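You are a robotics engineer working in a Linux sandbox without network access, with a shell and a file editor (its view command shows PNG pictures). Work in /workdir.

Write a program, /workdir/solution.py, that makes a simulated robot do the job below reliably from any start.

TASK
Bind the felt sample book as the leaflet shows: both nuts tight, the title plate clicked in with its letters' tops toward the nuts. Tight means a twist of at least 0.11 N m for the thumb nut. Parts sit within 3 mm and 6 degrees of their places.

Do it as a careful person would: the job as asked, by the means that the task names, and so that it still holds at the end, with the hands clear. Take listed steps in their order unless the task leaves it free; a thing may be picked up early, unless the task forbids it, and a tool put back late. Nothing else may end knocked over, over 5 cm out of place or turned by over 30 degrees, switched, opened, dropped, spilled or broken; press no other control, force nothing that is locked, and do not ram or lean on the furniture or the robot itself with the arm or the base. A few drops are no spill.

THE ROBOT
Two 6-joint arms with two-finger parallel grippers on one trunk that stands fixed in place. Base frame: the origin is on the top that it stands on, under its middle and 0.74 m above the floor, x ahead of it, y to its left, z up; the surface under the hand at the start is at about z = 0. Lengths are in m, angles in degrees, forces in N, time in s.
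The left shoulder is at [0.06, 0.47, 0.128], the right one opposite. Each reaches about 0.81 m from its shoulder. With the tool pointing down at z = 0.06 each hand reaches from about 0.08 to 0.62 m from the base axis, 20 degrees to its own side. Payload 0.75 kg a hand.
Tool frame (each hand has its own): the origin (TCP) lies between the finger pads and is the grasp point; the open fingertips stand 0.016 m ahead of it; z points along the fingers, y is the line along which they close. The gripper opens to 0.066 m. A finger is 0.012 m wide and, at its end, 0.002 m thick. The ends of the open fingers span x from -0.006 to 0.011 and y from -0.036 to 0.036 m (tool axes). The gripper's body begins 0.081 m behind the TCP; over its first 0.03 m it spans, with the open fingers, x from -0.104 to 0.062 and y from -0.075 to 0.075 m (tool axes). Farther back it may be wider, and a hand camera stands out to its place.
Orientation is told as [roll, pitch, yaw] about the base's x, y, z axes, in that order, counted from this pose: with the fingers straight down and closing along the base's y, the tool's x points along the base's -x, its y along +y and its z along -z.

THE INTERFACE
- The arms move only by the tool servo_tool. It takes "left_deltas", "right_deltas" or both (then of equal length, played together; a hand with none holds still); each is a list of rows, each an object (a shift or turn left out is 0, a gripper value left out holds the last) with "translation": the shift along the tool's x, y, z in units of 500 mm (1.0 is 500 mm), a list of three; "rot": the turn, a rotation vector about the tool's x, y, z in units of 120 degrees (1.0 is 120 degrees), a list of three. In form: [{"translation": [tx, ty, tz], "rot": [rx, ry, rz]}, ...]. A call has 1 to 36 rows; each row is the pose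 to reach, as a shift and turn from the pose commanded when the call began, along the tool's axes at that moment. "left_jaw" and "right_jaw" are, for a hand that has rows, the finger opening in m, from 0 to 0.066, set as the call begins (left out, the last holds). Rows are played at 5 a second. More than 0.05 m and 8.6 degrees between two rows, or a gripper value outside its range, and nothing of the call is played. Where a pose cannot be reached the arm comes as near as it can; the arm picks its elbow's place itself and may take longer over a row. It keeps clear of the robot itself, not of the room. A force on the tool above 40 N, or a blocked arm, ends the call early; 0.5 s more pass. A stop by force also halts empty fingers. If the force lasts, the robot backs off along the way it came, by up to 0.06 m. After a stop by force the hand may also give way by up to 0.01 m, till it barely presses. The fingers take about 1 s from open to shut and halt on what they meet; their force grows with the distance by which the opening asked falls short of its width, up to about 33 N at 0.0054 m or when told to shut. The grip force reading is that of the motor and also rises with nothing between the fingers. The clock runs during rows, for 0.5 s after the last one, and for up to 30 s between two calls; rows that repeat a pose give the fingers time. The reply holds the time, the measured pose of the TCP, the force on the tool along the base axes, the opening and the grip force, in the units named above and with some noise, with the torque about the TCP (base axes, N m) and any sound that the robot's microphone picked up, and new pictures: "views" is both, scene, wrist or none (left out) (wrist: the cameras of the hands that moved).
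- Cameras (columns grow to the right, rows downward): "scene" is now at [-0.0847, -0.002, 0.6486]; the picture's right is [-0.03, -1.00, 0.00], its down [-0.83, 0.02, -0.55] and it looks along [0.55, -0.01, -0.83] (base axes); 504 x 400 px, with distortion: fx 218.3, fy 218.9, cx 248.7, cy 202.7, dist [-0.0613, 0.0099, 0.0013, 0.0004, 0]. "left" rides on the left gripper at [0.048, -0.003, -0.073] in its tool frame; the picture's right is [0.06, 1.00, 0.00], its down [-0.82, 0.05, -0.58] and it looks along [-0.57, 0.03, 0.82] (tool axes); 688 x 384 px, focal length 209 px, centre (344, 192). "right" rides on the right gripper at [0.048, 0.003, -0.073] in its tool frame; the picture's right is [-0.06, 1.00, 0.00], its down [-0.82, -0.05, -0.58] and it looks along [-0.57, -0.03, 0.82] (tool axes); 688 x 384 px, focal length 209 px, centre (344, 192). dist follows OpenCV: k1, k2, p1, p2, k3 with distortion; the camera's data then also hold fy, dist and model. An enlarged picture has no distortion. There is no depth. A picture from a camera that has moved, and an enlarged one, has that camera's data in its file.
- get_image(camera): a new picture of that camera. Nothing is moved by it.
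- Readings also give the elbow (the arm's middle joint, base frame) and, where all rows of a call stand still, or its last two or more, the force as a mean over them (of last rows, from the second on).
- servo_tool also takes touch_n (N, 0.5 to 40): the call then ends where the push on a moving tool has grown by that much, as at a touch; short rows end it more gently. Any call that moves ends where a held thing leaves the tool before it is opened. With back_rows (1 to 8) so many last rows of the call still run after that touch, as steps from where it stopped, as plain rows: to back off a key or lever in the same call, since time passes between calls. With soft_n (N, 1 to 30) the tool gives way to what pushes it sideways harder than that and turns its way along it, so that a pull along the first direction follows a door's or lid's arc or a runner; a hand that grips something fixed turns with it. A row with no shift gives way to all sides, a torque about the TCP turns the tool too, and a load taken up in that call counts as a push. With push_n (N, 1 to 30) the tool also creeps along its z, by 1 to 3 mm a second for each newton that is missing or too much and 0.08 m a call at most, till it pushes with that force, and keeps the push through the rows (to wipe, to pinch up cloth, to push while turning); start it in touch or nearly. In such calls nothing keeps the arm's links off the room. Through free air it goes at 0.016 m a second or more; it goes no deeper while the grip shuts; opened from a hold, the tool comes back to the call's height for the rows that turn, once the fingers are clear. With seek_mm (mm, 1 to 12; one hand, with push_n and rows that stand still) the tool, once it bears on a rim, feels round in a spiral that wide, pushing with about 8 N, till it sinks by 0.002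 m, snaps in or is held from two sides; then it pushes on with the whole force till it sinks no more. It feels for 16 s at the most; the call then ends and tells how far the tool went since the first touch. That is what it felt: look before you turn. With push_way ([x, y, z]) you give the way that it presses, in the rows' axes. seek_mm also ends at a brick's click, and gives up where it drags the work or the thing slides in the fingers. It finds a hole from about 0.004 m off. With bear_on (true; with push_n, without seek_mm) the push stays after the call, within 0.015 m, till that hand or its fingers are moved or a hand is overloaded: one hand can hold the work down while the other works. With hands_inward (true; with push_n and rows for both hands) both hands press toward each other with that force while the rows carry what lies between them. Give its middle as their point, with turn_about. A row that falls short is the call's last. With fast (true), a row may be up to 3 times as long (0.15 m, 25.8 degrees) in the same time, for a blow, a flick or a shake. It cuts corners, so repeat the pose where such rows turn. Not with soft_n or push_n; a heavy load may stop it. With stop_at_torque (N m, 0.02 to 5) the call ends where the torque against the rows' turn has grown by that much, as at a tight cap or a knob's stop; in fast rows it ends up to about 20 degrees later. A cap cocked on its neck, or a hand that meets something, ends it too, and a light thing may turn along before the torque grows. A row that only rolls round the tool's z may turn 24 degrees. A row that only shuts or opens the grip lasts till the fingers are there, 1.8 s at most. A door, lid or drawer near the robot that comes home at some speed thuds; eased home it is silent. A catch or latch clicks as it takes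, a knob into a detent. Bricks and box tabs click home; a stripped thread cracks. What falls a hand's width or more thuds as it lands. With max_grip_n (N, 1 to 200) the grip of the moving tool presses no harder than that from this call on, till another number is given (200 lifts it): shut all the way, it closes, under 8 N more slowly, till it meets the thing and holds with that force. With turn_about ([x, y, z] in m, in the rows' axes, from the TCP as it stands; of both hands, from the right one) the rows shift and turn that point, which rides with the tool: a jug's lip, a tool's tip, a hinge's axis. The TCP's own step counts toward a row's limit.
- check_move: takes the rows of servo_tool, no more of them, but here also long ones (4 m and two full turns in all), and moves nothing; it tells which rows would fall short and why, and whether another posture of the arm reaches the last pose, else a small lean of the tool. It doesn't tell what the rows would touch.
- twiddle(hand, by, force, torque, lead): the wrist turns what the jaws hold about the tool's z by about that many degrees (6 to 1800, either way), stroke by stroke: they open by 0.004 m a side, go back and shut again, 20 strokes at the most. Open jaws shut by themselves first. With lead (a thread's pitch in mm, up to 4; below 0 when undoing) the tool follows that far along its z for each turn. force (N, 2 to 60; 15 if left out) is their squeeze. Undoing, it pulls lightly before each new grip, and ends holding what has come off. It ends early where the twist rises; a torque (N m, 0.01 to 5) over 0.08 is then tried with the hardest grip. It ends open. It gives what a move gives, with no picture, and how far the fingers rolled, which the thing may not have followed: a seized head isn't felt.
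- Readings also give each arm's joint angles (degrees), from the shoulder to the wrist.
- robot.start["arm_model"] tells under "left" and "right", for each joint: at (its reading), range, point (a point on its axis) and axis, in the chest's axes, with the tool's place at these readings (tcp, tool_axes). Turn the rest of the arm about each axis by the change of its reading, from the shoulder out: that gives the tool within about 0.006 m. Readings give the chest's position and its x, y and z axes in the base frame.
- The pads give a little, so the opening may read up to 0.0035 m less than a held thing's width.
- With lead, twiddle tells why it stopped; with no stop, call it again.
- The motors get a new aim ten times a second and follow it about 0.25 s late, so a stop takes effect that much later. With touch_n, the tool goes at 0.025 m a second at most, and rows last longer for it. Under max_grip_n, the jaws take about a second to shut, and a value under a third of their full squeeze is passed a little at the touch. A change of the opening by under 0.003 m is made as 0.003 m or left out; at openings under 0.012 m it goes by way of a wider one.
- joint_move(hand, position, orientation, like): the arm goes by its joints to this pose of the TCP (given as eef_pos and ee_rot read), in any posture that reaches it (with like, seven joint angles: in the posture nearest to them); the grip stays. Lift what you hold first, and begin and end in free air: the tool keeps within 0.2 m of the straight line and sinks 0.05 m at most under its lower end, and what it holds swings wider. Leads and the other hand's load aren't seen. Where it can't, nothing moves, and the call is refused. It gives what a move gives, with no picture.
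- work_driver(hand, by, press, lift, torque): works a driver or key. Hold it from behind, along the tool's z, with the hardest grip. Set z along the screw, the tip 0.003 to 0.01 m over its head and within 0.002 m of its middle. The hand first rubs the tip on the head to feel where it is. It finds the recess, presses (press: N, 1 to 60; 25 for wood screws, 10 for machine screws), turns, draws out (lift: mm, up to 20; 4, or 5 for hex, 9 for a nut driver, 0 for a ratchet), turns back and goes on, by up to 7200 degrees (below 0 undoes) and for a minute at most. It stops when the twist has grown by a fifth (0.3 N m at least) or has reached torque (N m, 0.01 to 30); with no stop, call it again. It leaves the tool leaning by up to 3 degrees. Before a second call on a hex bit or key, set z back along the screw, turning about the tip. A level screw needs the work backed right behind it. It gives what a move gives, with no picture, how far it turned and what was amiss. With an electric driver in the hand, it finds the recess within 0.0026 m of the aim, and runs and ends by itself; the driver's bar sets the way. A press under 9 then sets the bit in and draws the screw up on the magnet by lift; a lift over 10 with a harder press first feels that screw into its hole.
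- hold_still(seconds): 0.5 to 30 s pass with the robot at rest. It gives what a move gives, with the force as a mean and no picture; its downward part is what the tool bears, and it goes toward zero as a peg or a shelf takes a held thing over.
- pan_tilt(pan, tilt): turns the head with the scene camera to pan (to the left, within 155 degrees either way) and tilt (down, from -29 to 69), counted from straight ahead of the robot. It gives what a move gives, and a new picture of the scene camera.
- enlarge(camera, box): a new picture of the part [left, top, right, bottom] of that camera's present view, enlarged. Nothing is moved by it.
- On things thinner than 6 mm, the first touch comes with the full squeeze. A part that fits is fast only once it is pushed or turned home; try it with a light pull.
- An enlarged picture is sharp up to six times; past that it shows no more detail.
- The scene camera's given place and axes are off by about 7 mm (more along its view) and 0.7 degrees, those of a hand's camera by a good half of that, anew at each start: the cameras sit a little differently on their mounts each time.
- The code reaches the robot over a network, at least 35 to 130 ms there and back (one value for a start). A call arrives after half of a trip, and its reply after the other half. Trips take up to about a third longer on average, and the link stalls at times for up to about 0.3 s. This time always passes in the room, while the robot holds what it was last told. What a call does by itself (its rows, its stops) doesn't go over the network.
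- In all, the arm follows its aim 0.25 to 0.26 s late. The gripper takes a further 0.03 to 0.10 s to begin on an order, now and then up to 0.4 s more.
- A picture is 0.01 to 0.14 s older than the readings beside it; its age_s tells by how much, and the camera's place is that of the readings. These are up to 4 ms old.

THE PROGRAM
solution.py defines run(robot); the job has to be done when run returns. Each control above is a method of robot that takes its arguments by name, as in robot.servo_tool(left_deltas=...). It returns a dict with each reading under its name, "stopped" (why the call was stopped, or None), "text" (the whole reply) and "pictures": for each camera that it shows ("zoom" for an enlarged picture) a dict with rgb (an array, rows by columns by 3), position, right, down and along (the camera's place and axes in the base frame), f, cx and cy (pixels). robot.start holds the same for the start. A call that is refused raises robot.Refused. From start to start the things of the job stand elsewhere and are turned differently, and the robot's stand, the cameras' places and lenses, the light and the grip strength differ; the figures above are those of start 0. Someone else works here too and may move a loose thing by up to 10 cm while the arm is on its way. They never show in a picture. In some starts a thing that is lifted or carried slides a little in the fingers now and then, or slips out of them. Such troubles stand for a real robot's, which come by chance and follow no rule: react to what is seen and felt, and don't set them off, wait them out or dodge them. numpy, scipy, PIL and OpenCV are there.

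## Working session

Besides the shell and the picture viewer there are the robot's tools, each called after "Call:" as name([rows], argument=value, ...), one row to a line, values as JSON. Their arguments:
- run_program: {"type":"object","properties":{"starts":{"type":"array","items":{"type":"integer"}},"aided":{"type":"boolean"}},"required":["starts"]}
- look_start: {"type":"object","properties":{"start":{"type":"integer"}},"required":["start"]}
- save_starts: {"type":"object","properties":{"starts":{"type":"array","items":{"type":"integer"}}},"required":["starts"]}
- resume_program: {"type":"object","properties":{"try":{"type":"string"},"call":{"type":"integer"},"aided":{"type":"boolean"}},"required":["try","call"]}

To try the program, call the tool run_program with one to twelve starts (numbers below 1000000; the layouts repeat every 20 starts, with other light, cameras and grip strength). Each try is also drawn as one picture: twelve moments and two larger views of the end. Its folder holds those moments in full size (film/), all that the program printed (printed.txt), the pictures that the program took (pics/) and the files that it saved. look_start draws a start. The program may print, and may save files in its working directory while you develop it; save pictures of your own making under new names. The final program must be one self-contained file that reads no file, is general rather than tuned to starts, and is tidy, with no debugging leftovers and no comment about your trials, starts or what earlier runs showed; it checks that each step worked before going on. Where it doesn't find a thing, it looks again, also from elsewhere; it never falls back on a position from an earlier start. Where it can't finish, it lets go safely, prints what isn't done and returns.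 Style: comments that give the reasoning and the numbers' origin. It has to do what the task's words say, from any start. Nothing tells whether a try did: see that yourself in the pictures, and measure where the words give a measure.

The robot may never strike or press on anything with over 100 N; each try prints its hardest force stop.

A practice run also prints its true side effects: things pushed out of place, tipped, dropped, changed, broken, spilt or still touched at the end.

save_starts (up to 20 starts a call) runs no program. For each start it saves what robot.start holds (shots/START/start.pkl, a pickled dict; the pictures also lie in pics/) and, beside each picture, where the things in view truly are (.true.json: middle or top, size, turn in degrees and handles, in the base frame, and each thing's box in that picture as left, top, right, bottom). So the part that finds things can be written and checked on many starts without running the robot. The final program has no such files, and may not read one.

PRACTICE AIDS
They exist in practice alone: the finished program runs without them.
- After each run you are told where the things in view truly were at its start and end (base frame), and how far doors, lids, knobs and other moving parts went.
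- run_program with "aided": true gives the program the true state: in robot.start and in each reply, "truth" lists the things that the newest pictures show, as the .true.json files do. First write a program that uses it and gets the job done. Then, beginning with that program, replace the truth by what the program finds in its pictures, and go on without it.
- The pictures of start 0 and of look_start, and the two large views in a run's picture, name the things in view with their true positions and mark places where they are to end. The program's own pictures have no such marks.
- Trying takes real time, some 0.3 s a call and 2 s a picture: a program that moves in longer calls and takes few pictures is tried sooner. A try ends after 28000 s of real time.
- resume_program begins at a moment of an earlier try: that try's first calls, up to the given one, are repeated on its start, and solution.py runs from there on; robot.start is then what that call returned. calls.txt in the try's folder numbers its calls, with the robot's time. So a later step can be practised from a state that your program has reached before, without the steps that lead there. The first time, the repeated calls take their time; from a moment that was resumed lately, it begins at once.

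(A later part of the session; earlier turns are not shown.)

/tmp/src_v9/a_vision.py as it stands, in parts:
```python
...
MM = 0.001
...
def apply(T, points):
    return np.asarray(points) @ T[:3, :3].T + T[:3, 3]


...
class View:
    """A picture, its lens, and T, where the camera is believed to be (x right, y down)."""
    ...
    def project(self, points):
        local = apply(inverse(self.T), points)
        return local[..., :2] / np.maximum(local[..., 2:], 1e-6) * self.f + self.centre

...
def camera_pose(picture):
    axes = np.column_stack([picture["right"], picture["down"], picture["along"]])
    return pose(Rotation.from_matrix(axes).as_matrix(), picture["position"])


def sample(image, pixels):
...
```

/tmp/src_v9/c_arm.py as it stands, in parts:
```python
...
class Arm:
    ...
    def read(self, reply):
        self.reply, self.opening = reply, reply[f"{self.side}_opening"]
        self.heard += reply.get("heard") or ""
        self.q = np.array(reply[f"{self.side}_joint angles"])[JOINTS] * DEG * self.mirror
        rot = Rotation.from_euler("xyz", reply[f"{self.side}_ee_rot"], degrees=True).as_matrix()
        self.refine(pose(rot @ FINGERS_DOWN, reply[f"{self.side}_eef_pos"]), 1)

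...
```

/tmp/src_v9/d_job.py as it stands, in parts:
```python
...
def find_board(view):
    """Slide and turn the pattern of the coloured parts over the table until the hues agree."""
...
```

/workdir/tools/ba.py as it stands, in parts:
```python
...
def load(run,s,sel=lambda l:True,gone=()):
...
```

```bash
cd /workdir && sed -n 420,800p src/d_job.py; cat tools/tail.py; cat /tmp/sub.py
```

```text
    def release(self, arm, rise=0.04):
        """Open by 3.5 mm a side, which clears the neighbours, and draw straight up."""
        part, arm.held = arm.held, None
        part.T, part.rides = arm.tool() @ arm.grip, None
        arm.hold(2, jaw=part.width + 0.007)
        arm.move(raised(arm.tool(), rise), pace=12 * MM)

    def put_down(self, arm, tool):
        self.travel(arm, raised(tool, 0.01))
        arm.move(raised(tool, 0.004), pace=4 * MM)
        arm.settle(raised(tool, 0.001), np.eye(4), leeway_of([3, 3, 1], 2), touching=True)
        self.release(arm)

    def look_at_held(self, arm):
        """Find the held part and the book in one picture, so that the camera's own error drops out."""
        part = arm.held
        part.T = arm.tool() @ arm.grip
        self.kit.disturb()
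        was = self.kit.back.T, arm.grip  #D
        found = part in self.look(arm, (part if part in self.kit.pages else self.kit.cover).corners()).found
        print("   back moved", gap(self.kit.back.T, was[0]) / leeway_of(1, 1), "grip", gap(arm.grip, was[1]) / leeway_of(1, 1))  #D
        if not found:
            raise Setback("it is not in the fingers as it should be")

    def offset(self, arm, place):
        """How far the held part is from a place in the back cover's axes."""
        return gap(arm.tool() @ arm.grip, self.kit.back.T @ place)

    def engage(self, arm, entry, beside, aligned, sink=-0.005, under=-0.002):
        """Lower the held part to `sink` above an entry (back cover's axes); it has to be seen `under` that height.

        It first waits `beside` the entry, where it does not hide it from the camera.
        """
        def over(height, aside):
            return arm.arched(self.kit.back.T @ pose(at=aside) @ entry, height)

        def show(what):  #D
            print("  ", what, self.offset(arm, entry) / leeway_of(1, 1), arm.reply[f"{arm.side}_force"])  #D
#D
        self.travel(arm, over(0.015, beside) @ inverse(arm.grip))
        if not (self.book_checked or self.book_shows(arm, IN_NEST) or self.book_shows(arm, JOLTED)):
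            raise Setback("the book is not where it was")
        for k in range(6):
            aside = 0.6 * MM * spiral(k)  # the pictures may be a millimetre off
            arm.move(over(0.007, beside) @ inverse(arm.grip), pace=8 * MM)
            self.look_at_held(arm)
            show("beside")  #D
            arm.move(over(0.004, aside) @ inverse(arm.grip), pace=8 * MM)
            arm.settle(over(0.0025, aside), arm.grip, aligned, tries=25)
            show("aligned")  #D
            for _ in range(3):  # a step down lands within about 1.5 mm
                arm.nudge(over(sink, aside), arm.grip, aligned * [0.9, 0.9, 1.7, 2.5, 2, 0.9], touching=True)
                show("engaged")  #D
                if self.offset(arm, entry)[2] < sink + 0.0025:
                    break
            if self.offset(arm, entry)[2] < under:
                self.look_at_held(arm)
                show("seen")  #D
                if self.offset(arm, entry)[2] < under:
                    return
            touched = arm.tool()
            arm.move(raised(touched, 0.008), touching=True)
            if arm.held in self.kit.nuts and not self.book_shows(arm, IN_NEST):
                show("bitten")  #D
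                return arm.move(touched, pace=4 * MM, touching=True)  # it has bitten after all, and lifts the book
        raise Setback("it does not go on")

    def check_seat(self, part):
        """The part has to show in its seat, and the cover not 2 mm above it, where the posts widen."""
        for spread in (IN_NEST, JOLTED):
            self.kit.bind(part)
            self.kit.back.spread = spread
            if part is self.kit.cover:
                part.spread = at_least(part.spread, spread_of([0.1, 0.1, 3], [2, 2, 0.1]))
            view = self.look(self.working, self.kit.back.corners())
            if part in view.found:
                break
        share, off = presence(view, view.things, part), gap(part.T, self.kit.back.T @ part.seat)
        print("  lies", part in view.found, f"{share:.2f}", off / leeway_of(1, 1))  #D
        if share < 0.6 or part is self.kit.cover and off[2] > 0.7 * MM:
            part.rides = None
            raise Setback("it does not lie in its seat")

    # ------------------------------------------------------------ the pages

    def add_page(self, page):
        if self.kit.hangs(page) and not page.misses:  # a grip on it would tip the book
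            page.misses = 1
            self.shove(page, apply(page.T, [0.003, 0, page.rise]), self.kit.back.T[:3, 0], -0.008 * UP)
            raise Setback("it hung on the posts")
        if self.kit.seated(page):  # it may have fallen into place
            with suppress(Setback):
                return self.check_seat(page)
        tips = pose(at=POST_TOP * UP)
        arm = self.take(page, raised(tips, 0.002))
        beside = np.array([-0.01 - page.width / 4, 0, 0])  # a wider page hides more of the book's spine
        self.engage(arm, tips, beside, leeway_of([0.45, 0.45, 1.2], [0.8, 1.5, 0.35]))
        self.slide_down(arm, page, tips)
        self.release(arm)
        self.check_seat(page)

    def slide_down(self, arm, page, tips):
        """A page that is off centre catches where the posts widen.

        It is let go 2.5 mm above its seat, where the fingers are clear of the felt under it.
        """
        def below(depth, centred=LEDGE):
            return arm.arched(self.kit.back.T @ pose(at=aside - centred * UP) @ tips, centred - depth)

        def sinks(goal, enough):
            for _ in range(2):
                if -self.offset(arm, tips)[2] < enough:
                    arm.nudge(goal, arm.grip, straight, touching=True)
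                    show("ledge" if enough == past else "down")  #D
            return -self.offset(arm, tips)[2] >= past

        def show(what):  #D
            print("  ", what, self.offset(arm, tips) / leeway_of(1, 1), arm.reply[f"{arm.side}_force"])  #D
#D
        seat = POST_TOP - page.seat[2, 3]
        past, straight = min(LEDGE + 0.002, seat - 0.0007), leeway_of([0.4, 0.4, 2], [2, 3, 0.3])
        for k in range(10):
            aside = 0.25 * MM * spiral(k)  # this close, the pictures may be half a millimetre off
            arm.settle(below(0.006), arm.grip, leeway_of([0.6, 0.6, 2.5], [1.2, 2, 0.45]), tries=8, touching=True)
            show("centred")  #D
            if sinks(below(min(0.015, seat + 0.001)), past):
                end = below(seat - 0.0025, centred=seat - 0.0025)
                if -self.offset(arm, tips)[2] < seat - 0.007:
                    arm.move(end @ inverse(arm.grip), pace=4 * MM, touching=True)
                if sinks(end, seat - 0.005):
                    return
            arm.nudge(below(0.006), arm.grip, straight, touching=True)
            self.look_at_held(arm)
        raise Setback("it catches on the posts")

    # ------------------------------------------------------------ the nuts

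    def spun(self, arm, tool):
        """The same tool pose at every heading, first with the wrist toward its shoulder."""
        handy = unit(np.cross(UP, tool[:3, 3] - arm.points[0]))
        facing = turn(UP * (np.arctan2(*handy[1::-1]) - np.arctan2(*tool[1::-1, 1])))
        return [spin @ facing for spin in SPINS]

    def turn_up(self, nut):
        """Turn a tipped nut upward as far as the hand may lean, and set it down in the open.

        That is 80 degrees at best: an upturned nut then falls on its side, and from there upright.
        """
        def tilt_left(grip, lean):
            rot = crosswise(1, lean) @ grip[:3, :3].T
            return round(np.arccos(np.clip(rot[2, 2], -1, 1)) / (10 * DEG)), rot

        leans = (0, 20, -20, 33, 43, -37)  # farther, and the hand's body would touch the board
        plans = [(*tilt_left(grip, lean), arm, grip) for arm, grip in self.nut_grips(nut, leans) for lean in leans]
        for _, rot, arm, grip in sorted(plans, key=lambda plan: plan[0]):
            spot = apply(self.kit.board.T, [-0.02, arm.sign * 0.175, BOARD_TOP - (nut.shape() @ rot[2]).min() + 1 * MM])
            goals = [pose(spin @ rot, spot) for spin in self.spun(arm, pose(rot, spot) @ grip)]
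            plan = self.choose(nut, [(arm, grip)], lambda arm, grip: goals)
            if plan:
                self.pick(arm, nut, grip)
                self.put_down(arm, plan[2] @ inverse(arm.grip))
                raise Setback("it lay tipped and has been turned")
        raise Setback("no grip reaches it")

    def add_nut(self, nut):
        if not self.kit.seated(nut):
            self.start_nut(nut)
        self.check_seat(nut)
        self.checkpoint("nut on")  #D
        self.tighten(nut)

    def start_nut(self, nut):
        """Stand a nut on the nearer free post."""
        if nut.T[2, 2] < np.cos(15 * DEG):
            self.turn_up(nut)
        taken = [np.sign(other.seat[1, 3]) for other in self.kit.nuts if other.rides is self.kit.back]
        tip = min((np.array([x * MM, y * MM, POST_TOP]) for x, y, _ in HOLES if np.sign(y) not in taken),
                  key=lambda tip: np.linalg.norm(apply(self.kit.back.T, tip) - nut.T[:3, 3]))

        def goals(arm, grip):
            at = apply(self.kit.back.T, tip)
            return [pose(spin, at) for spin in self.spun(arm, pose(at=at) @ grip)]

        plan = self.choose(nut, self.nut_grips(nut, (0, 15, 28, 40)), goals)
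        if plan is None:
            raise Setback("no grip reaches it")
        arm, grip, goal = plan
        entry = inverse(self.kit.back.T) @ goal
        nut.seat = raised(entry, -LEAD_IN)
        self.pick(arm, nut, grip)
        aside = -0.012 * unit(np.cross(UP, (entry @ grip)[:3, 1]))
        self.engage(arm, entry, aside, leeway_of([0.4, 0.4, 1.2], [1, 1, 10]), under=-0.0007)
        self.release(arm, rise=0.02)

    def tighten(self, nut):
        """Run a nut down in strokes of the last joint alone, so that the hand stays over the post."""
        def around(aside=0):
            # The finger ends go just past the head, but stay above the plate's frame, which they sweep over.
            post = apply(self.kit.back.T @ nut.seat, 0.0035 * UP) + aside
            post[2] = max(post[2], self.kit.cover.corners()[:, 2].max() + 0.0035)
            upright = pose(pointing(unit(np.cross(UP, post - arm.points[0])), 0), post)
            return np.r_[arm.solve(upright, arm.easy)[:5], STROKE]

        def look():
            self.kit.disturb()
            view = self.look(arm)
            if nut not in view.found and presence(view, view.things, nut) < 0.6:
                raise Setback("it is not on its post")
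            nut.seat[2, 3] = (inverse(self.kit.back.T) @ nut.T)[2, 3]

        arm, friction, snug, proofs = self.by_nearness(nut.T)[0], [], False, 0
        self.travel(arm, raised(arm.tool(around()), 0.022), jaw=0.03)
        look()
        for k in range(6):  # an idle stroke shows the wrist's friction, and its axis in the pictures
            arm.roll(-STROKE / 3)
            friction.append(arm.twist())
            if k % 2:
                self.look(arm)
        print("   friction", np.array(friction), arm.errors[MOUNT] / leeway_of(1, 1))  #D
        arm.roll(2 * STROKE)
        look()
        arm.move(arm.tool(around()), pace=8 * MM)
        for _ in range(45):  # it takes about ten strokes, and at times as many dry ones
            # Rolling shakes the other joints out of their friction, so the command is mended after it.
            # A snug nut could slip off the pads' edge, so it is then taken nearer to their middle.
            goal = around(-0.5 * snug * arm.tool()[:3, :3] @ PAD)
            miss = gap(arm.tool(goal), arm.tool())[:3]
            aim = np.r_[(arm.aim + 0.7 * (goal - arm.q))[:5], STROKE]
            if np.linalg.norm(miss[:2]) > 2 * MM or not -3 * MM < miss[2] < 1.7 * MM:
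                arm.play([aim])
                arm.roll(-STROKE)
                print("   dry", miss / MM)  #D
            else:
                arm.play([aim], jaw=0)
                if arm.opening < nut.width - 4 * MM:
                    raise Setback("the fingers missed it")
                twists, step, start, steady = [0.0], 8 * DEG, arm.tool(), True
                arm.aim = aim + arm.bend(4)  # bearing down keeps the light book in its nest
                while arm.aim[5] > -STROKE and twists[-1] < TIGHT and steady:
                    arm.roll(-step)
                    twists.append(arm.twist() - np.mean(friction))
                    step = (8 if max(twists[-3:]) > 0.07 else 33) * DEG
                    steady = np.all(np.abs(gap(arm.tool(), start)[:3] + 1.5 * MM * UP) < 2.5 * MM)
                snug = twists[-1] >= TIGHT or snug and arm.aim[5] > STROKE - 55 * DEG
                # A hand that binds against the post can feign a rising twist, but not at once in a new grip.
                proofs += twists[-1] >= TIGHT and arm.aim[5] > STROKE - 55 * DEG and arm.opening > nut.width - 4 * MM
                print(f"   stroke nut {(nut.seat[2, 3] - POST_TOP) / MM:.1f} miss", miss / MM, "went", gap(arm.tool(), start)[:3] / MM, arm.opening, np.array(twists[1:]))  #D
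                arm.play([np.r_[aim[:5], arm.aim[5]]])
                arm.hold(1, jaw=0.026)
                nut.seat[2, 3] -= PITCH * (STROKE - arm.q[5]) / (2 * np.pi)
                if proofs == 2:
                    arm.move(raised(arm.tool(), 0.03), pace=8 * MM)
                    return look()
            arm.roll(STROKE - arm.aim[5])
            look()
        raise Setback("it does not get tight")

    # ------------------------------------------------------------ the title plate

    def read_letters(self, plate):
        """Set the plate's x toward its letters' tops, which hold a sixth more ink than their feet (F, T, R)."""
        arm = self.hover(plate.T[:3, 3], 0.05)
        view = arm and self.look(arm, plate.corners())
        if not view or plate not in view.found:
            raise Setback("it is not where it was")
        face = np.array([[(x, y, 5.3) for y in np.arange(-26, 26, 0.25)] for x in np.arange(-8, 8.1, 0.25)]) * MM
        light = sample(view.rgb, view.project(apply(plate.T, face))).mean(-1)
        ink = np.mean(1 - light / light.max(0), axis=1)
        ink = ink[ink >= (ink.max() + ink.min()) / 2]
        print("  ink", ink.mean(), ink[-8:].mean() / ink[:8].mean())  #D
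        if ink.mean() < 0.2:  # the letters cover 0.4 of their band
            raise Setback("it lies face down")
        if ink[-8:].mean() < ink[:8].mean():
            plate.T = plate.T @ pose(turn(UP * np.pi))

    def add_plate(self, plate):
        if self.kit.seated(plate) and self.snapped():
            return self.check_seat(plate)
        self.read_letters(plate)
        rim = raised(plate.seat, 0.002)
        arm = self.take(plate, rim)
        grip = inverse(arm.grip)
        for k in range(4):
            if k:  # it rests on the frame's rim, near enough to its seat to be taken up there
                plate.T = raised(plate.T, 0.001)
                self.close_on(arm, plate, grip)
            # It goes only 1 mm into its frame unpressed, too little to see: the click will tell.
            self.engage(arm, rim, 0.012 * UP, leeway_of([0.45, 0.45, 1.2], [1, 1.5, 0.6]), sink=-0.0015, under=0.0035)
            self.release(arm, rise=0.025)
            self.check_seat(plate)
            self.click_in(arm, plate)
            self.check_seat(plate)
            if self.snapped():
                return
            print("  no click")  #D
        plate.rides = None
        raise Setback("it does not click")

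    def snapped(self):
        return any("snap" in arm.heard for arm in self.arms)

    def click_in(self, arm, plate):
        """Press on the plate's middle with the fingers shut, harder and harder until it snaps."""
        rot = plate.T[:3, :3] @ crosswise(arm.sign)
        tool = pose(rot, apply(plate.T, [0, 0, 0.0065]) - rot @ PAD)
        arm.move(raised(tool, 0.02), jaw=0)
        arm.move(raised(tool, 0.004), pace=6 * MM)
        arm.settle(raised(tool, 0.002), np.eye(4), leeway_of([1.2, 1.2, 1], 2))
        arm.nudge(raised(tool, -0.002), np.eye(4), leeway_of([1.2, 1.2, 1], 2), touching=True)
        for force in range(6, 24, 4):
            if not self.snapped():
                arm.press(force)
                print("  press", force, gap(arm.tool(), tool) / leeway_of(1, 1), arm.reply[f"{arm.side}_force"], arm.reply.get("heard"))  #D
        arm.press(0)
        arm.move(raised(tool, 0.025), pace=8 * MM, touching=True)
        arm.hold(2, jaw=gape(plate))

    # ------------------------------------------------------------ the whole

    def withdraw(self):
        """After a setback: lay down what is still held, open, and rise."""
        arm = self.working
        if arm is None:
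            return
        arm.hold(2)  # fingers that have lost their load shut meanwhile
        if arm.held and arm.opening > arm.held.width - 4 * MM:
            return self.put_down(arm, arm.taken_from)
        if arm.held:
            arm.held.T, arm.held.rides, arm.held = arm.tool() @ arm.grip, None, None
        arm.hold(2, jaw=min(WIDE_OPEN, arm.opening + 0.009))
        arm.move(raised(arm.tool(), 0.03), pace=8 * MM)

    def persist(self, step, part):
        """After each setback the part is sought anew, as it may have slipped or been moved."""
        setbacks, self.book_checked = 0, False
        while setbacks < 12:
            try:
                if setbacks:
                    self.withdraw()
                    if part.rides is not self.kit.back:
                        part.lose()
                if part.T is None:
                    self.find(part)
                if setbacks:
                    self.nest_book()
                return step(part)
            except Setback as setback:
                print(f"{part.name}: {setback}")
                setbacks += 1 if part.T is not None else 6  # a vain search is repeated only once
        raise Setback(f"the {part.name} could not be put in place")


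def run(robot):
    binder, left = Binder(robot), []
    try:
        binder.prepare()
        kit = binder.kit
        left = [(binder.add_page, page) for page in kit.pages] + [(binder.add_nut, nut) for nut in kit.nuts]
        left.append((binder.add_plate, kit.plate))
        while left:
            print("==", left[0][1].name)  #D
            binder.persist(*left[0])
            binder.checkpoint(left[0][1].name)  #D
            left.pop(0)
        print("The book is bound.")
    except Setback as setback:
        print(f"Stopped: {setback}. Not done:", ", ".join(part.name for _, part in left) or "the whole book")
        with suppress(Setback):
            binder.withdraw()
    if binder.working:
        with suppress(Setback):
            binder.park(binder.working)


# ---- development only
import pickle as _pickle, time as _time, traceback as _tb
np.set_printoptions(suppress=True, precision=2, linewidth=200)
_LOG, _LOOKS = [], []
def _overlay(view, E, S=1.5, gain=1.6):
    im = cv2.resize(np.clip(view.rgb * gain, 0, 255).astype('u1'), None, fx=S, fy=S, interpolation=cv2.INTER_LINEAR)
    for a, n, o, m, p in zip(E.pixels, E.normal, E.offsets, E.miss, E.peak):
        a = a + n * (o - m)
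        pt = lambda q: tuple(np.round(((q + 0.5) * S - 0.5) * 16).astype(int))
        c = (255, 0, 0) if p < 0.7 else (0, 255, 255) if abs(m) < 0.5 else (255, 0, 255)
        cv2.circle(im, pt(a), 14, c, -1, cv2.LINE_AA, 4)
        if p >= 0.7: cv2.line(im, pt(a), pt(a + n * m * 4), c, 1, cv2.LINE_AA, 4)
    return im
def _note(self, arm, view, things, edges, blur):
    n = len(_LOOKS)
    print(f"  look {n} call {len(_LOG)} {arm.side} blur {blur:.1f} met {edges.met.mean():.2f} of {len(edges.met)}",
          *[f"{t.name}:{edges.met[edges.index == i].sum()}/{(edges.index == i).sum()}" for i, t in enumerate(things) if t is arm.held or t is self.kit.back or t in self.kit.nuts])
    cv2.imwrite(f"look{n:03d}.jpg", _overlay(view, edges)[..., ::-1], [cv2.IMWRITE_JPEG_QUALITY, 88])
    _LOOKS.append(dict(call=len(_LOG), side=arm.side, q=arm.q, T=view.T, f=view.f, errors=arm.errors, eye=arm.eye, tool=arm.tool(), opening=arm.opening,
                       nuts=[t.T for t in self.kit.nuts], things={t.name: t.T for t in things}, held=arm.held and arm.held.name))
Binder.note = _note
class _Logged:
    def __init__(s, robot): s._r = robot; s.start = robot.start; s.Refused = robot.Refused
    def __getattr__(s, name):
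        def call(**k):
            r = getattr(s._r, name)(**k)
            _LOG.append((name, k, {a: b for a, b in r.items() if a != "pictures"}))
            if r.get("stopped"): print("  STOPPED", len(_LOG), name, r["stopped"])
            return r
        return call
def _checkpoint(self, name):
    state = dict(self.__dict__); robot = state.pop("robot")
    for a in self.arms: a.robot = None; a.reply = {k: v for k, v in a.reply.items() if k != "pictures"}
    class P(_pickle.Pickler):
        def persistent_id(s, o): return o.__name__ if isinstance(o, type) and o.__name__ in ("Arm", "Kit", "Part", "Nut", "Thing", "Solid", "View") else None
    P(open(f"state{len(_LOG):04d}.pkl", "wb")).dump(state)
    for a in self.arms: a.robot = robot
    print("CHECKPOINT", len(_LOG), name)
Binder.checkpoint = _checkpoint
def _restore(robot, path):
    class U(_pickle.Unpickler):
        def persistent_load(s, n): return globals()[n]
    b = Binder.__new__(Binder); b.__dict__.update(U(open(path, "rb")).load()); b.robot = robot
    for a in b.arms: a.robot = robot
    _LOG.extend([None] * int(path[-8:-4]))
    return b
_MOVES = []
_follow = Arm.follow
def _logged_follow(self, path, touching=False, **o):
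    q0, trim = self.q, self.trim.copy()
    r = _follow(self, path, touching, **o)
    _MOVES.append((self.side, q0, np.array(path), self.q, trim, touching, self.chain(path[-1])[1][2], len(_LOG)))
    return r
Arm.follow = _logged_follow
_run = run
def run(robot):
    t = _time.time()
    try:
        _run(_Logged(robot))
    except Exception:
        print(_tb.format_exc()[-1500:])
    _pickle.dump(dict(log=_LOG, looks=_LOOKS, moves=_MOVES), open("log.pkl", "wb"))
    print("real", round(_time.time() - t), "cpu", round(_time.process_time()))
def _resume(robot, path, first, count=99, last=None, working=None, offset=None):
    b = _restore(robot, '/workdir/runs/' + path); old = b.kit; b.kit = kit = Kit(old.board.T)
    pairs = list(zip([kit.back, *kit.pages, kit.plate, *kit.nuts], [old.back, *old.pages, old.plate, *old.nuts]))
    for n, o in pairs:
        if hasattr(o, 'home'): n.home = o.home
        n.T, n.spread, n.last, n.seat, n.rides = o.T, o.spread, o.last, o.seat, kit.back if o.rides is old.back else None
    if offset: _LOG.extend([None] * (offset - len(_LOG)))
    for a in b.arms:
        a.read(robot.start)
        if working: a.resync()
    if working: b.working = b.arms[working == 'right']
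    left = [(b.add_page, p) for p in kit.pages] + [(b.add_nut, n) for n in kit.nuts] + [(b.add_plate, kit.plate)]
    if last is not None:
        left[first][1].lose(); left[first][1].last = np.array(last) * MM
    for step, part in left[first:first + count]:
        print("==", part.name); b.persist(step, part); b.checkpoint(part.name)
    b.park(b.working)
import builtins as _b
_TRACE = open("trace.txt", "w")
def print(*a, **k):
    _b.print(*a, **k, file=_TRACE, flush=True)
    if not str(a[0]).startswith((" ", "CHECK", "==", "fingers", "board")): _b.print(*a, **k)
def sub(f,a,b,n=1):
    f='/workdir/src/'+{'a':'a_vision','b':'b_kit','c':'c_arm','d':'d_job'}[f]+'.py'
    s=open(f).read(); assert s.count(a)>=1,(f,a); assert n==0 or s.count(a)==n,(f,a,s.count(a)); open(f,'w').write(s.replace(a,b))
def between(f,a,b,new):
    f='/workdir/src/'+{'a':'a_vision','b':'b_kit','c':'c_arm','d':'d_job'}[f]+'.py'
    s=open(f).read(); assert s.count(a)==1,(f,a,s.count(a)); i=s.index(a); j=s.index(b,i+len(a)) if b else len(s); open(f,'w').write(s[:i]+new+s[j:])
```

```bash
cd /workdir && ls shots | tr '\n' ' '; ls shots/0 shots/0/pics; cat tools/mont.py; cp -r src /tmp/src_v10
```

```text
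0 1 10 11 12 13 14 15 16 17 18 19 2 3 4 5 6 7 8 9 shots/0:
pics
start.pkl

shots/0/pics:
000_left.json
000_left.png
000_left.true.json
000_right.json
000_right.png
000_right.true.json
000_scene.json
000_scene.png
000_scene.true.json
import sys
from PIL import Image, ImageDraw
# usage: mont.py out cols scale gain files...
out,cols,scale,gain=sys.argv[1],int(sys.argv[2]),float(sys.argv[3]),float(sys.argv[4])
fs=sys.argv[5:]
ims=[Image.open(f).convert('RGB') for f in fs]
w=max(i.width for i in ims);h=max(i.height for i in ims)
w=int(w*scale);h=int(h*scale)
rows=(len(ims)+cols-1)//cols
W=Image.new('RGB',(w*cols,h*rows))
for k,i in enumerate(ims):
    i=i.resize((int(i.width*scale),int(i.height*scale)),Image.LANCZOS).point(lambda v:min(255,int(v*gain)))
    ImageDraw.Draw(i).text((3,3),fs[k].split('/')[-1],fill=(255,255,0))
    W.paste(i,((k%cols)*w,(k//cols)*h))
W.save(out)
```

```bash
cd /workdir && cat > /tmp/leaf.py <<'E'
import sys,pickle,numpy as np,cv2
sys.path.insert(0,'/workdir')
src=''.join(open(f'/workdir/src/{n}.py').read() for n in ('a_vision','b_kit','c_arm','d_job'))
exec(src)
tiles=[]
for s in range(20):
    st=pickle.load(open(f'shots/{s}/start.pkl','rb'))
    p=st['pictures']['scene']; v=View(p,camera_pose(p))
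    B,sc=find_board(v)
    u=np.linspace(0,1,220)[::-1][:,None]; w=np.linspace(230,-230,380)[None,:]
    pts=np.stack([162+186*u+0*w,w+0*u,266*u+0*w],-1)*MM
    im=sample(v.rgb,v.project(apply(B,pts)))
    tiles.append(np.clip(im*1.4,0,255).astype('u1'))
M=np.vstack([np.hstack(tiles[i*4:i*4+4]) for i in range(5)])
cv2.imwrite('/tmp/leaflets.png',M[...,::-1])
E
python /tmp/leaf.py
```

```text
(no output)
```

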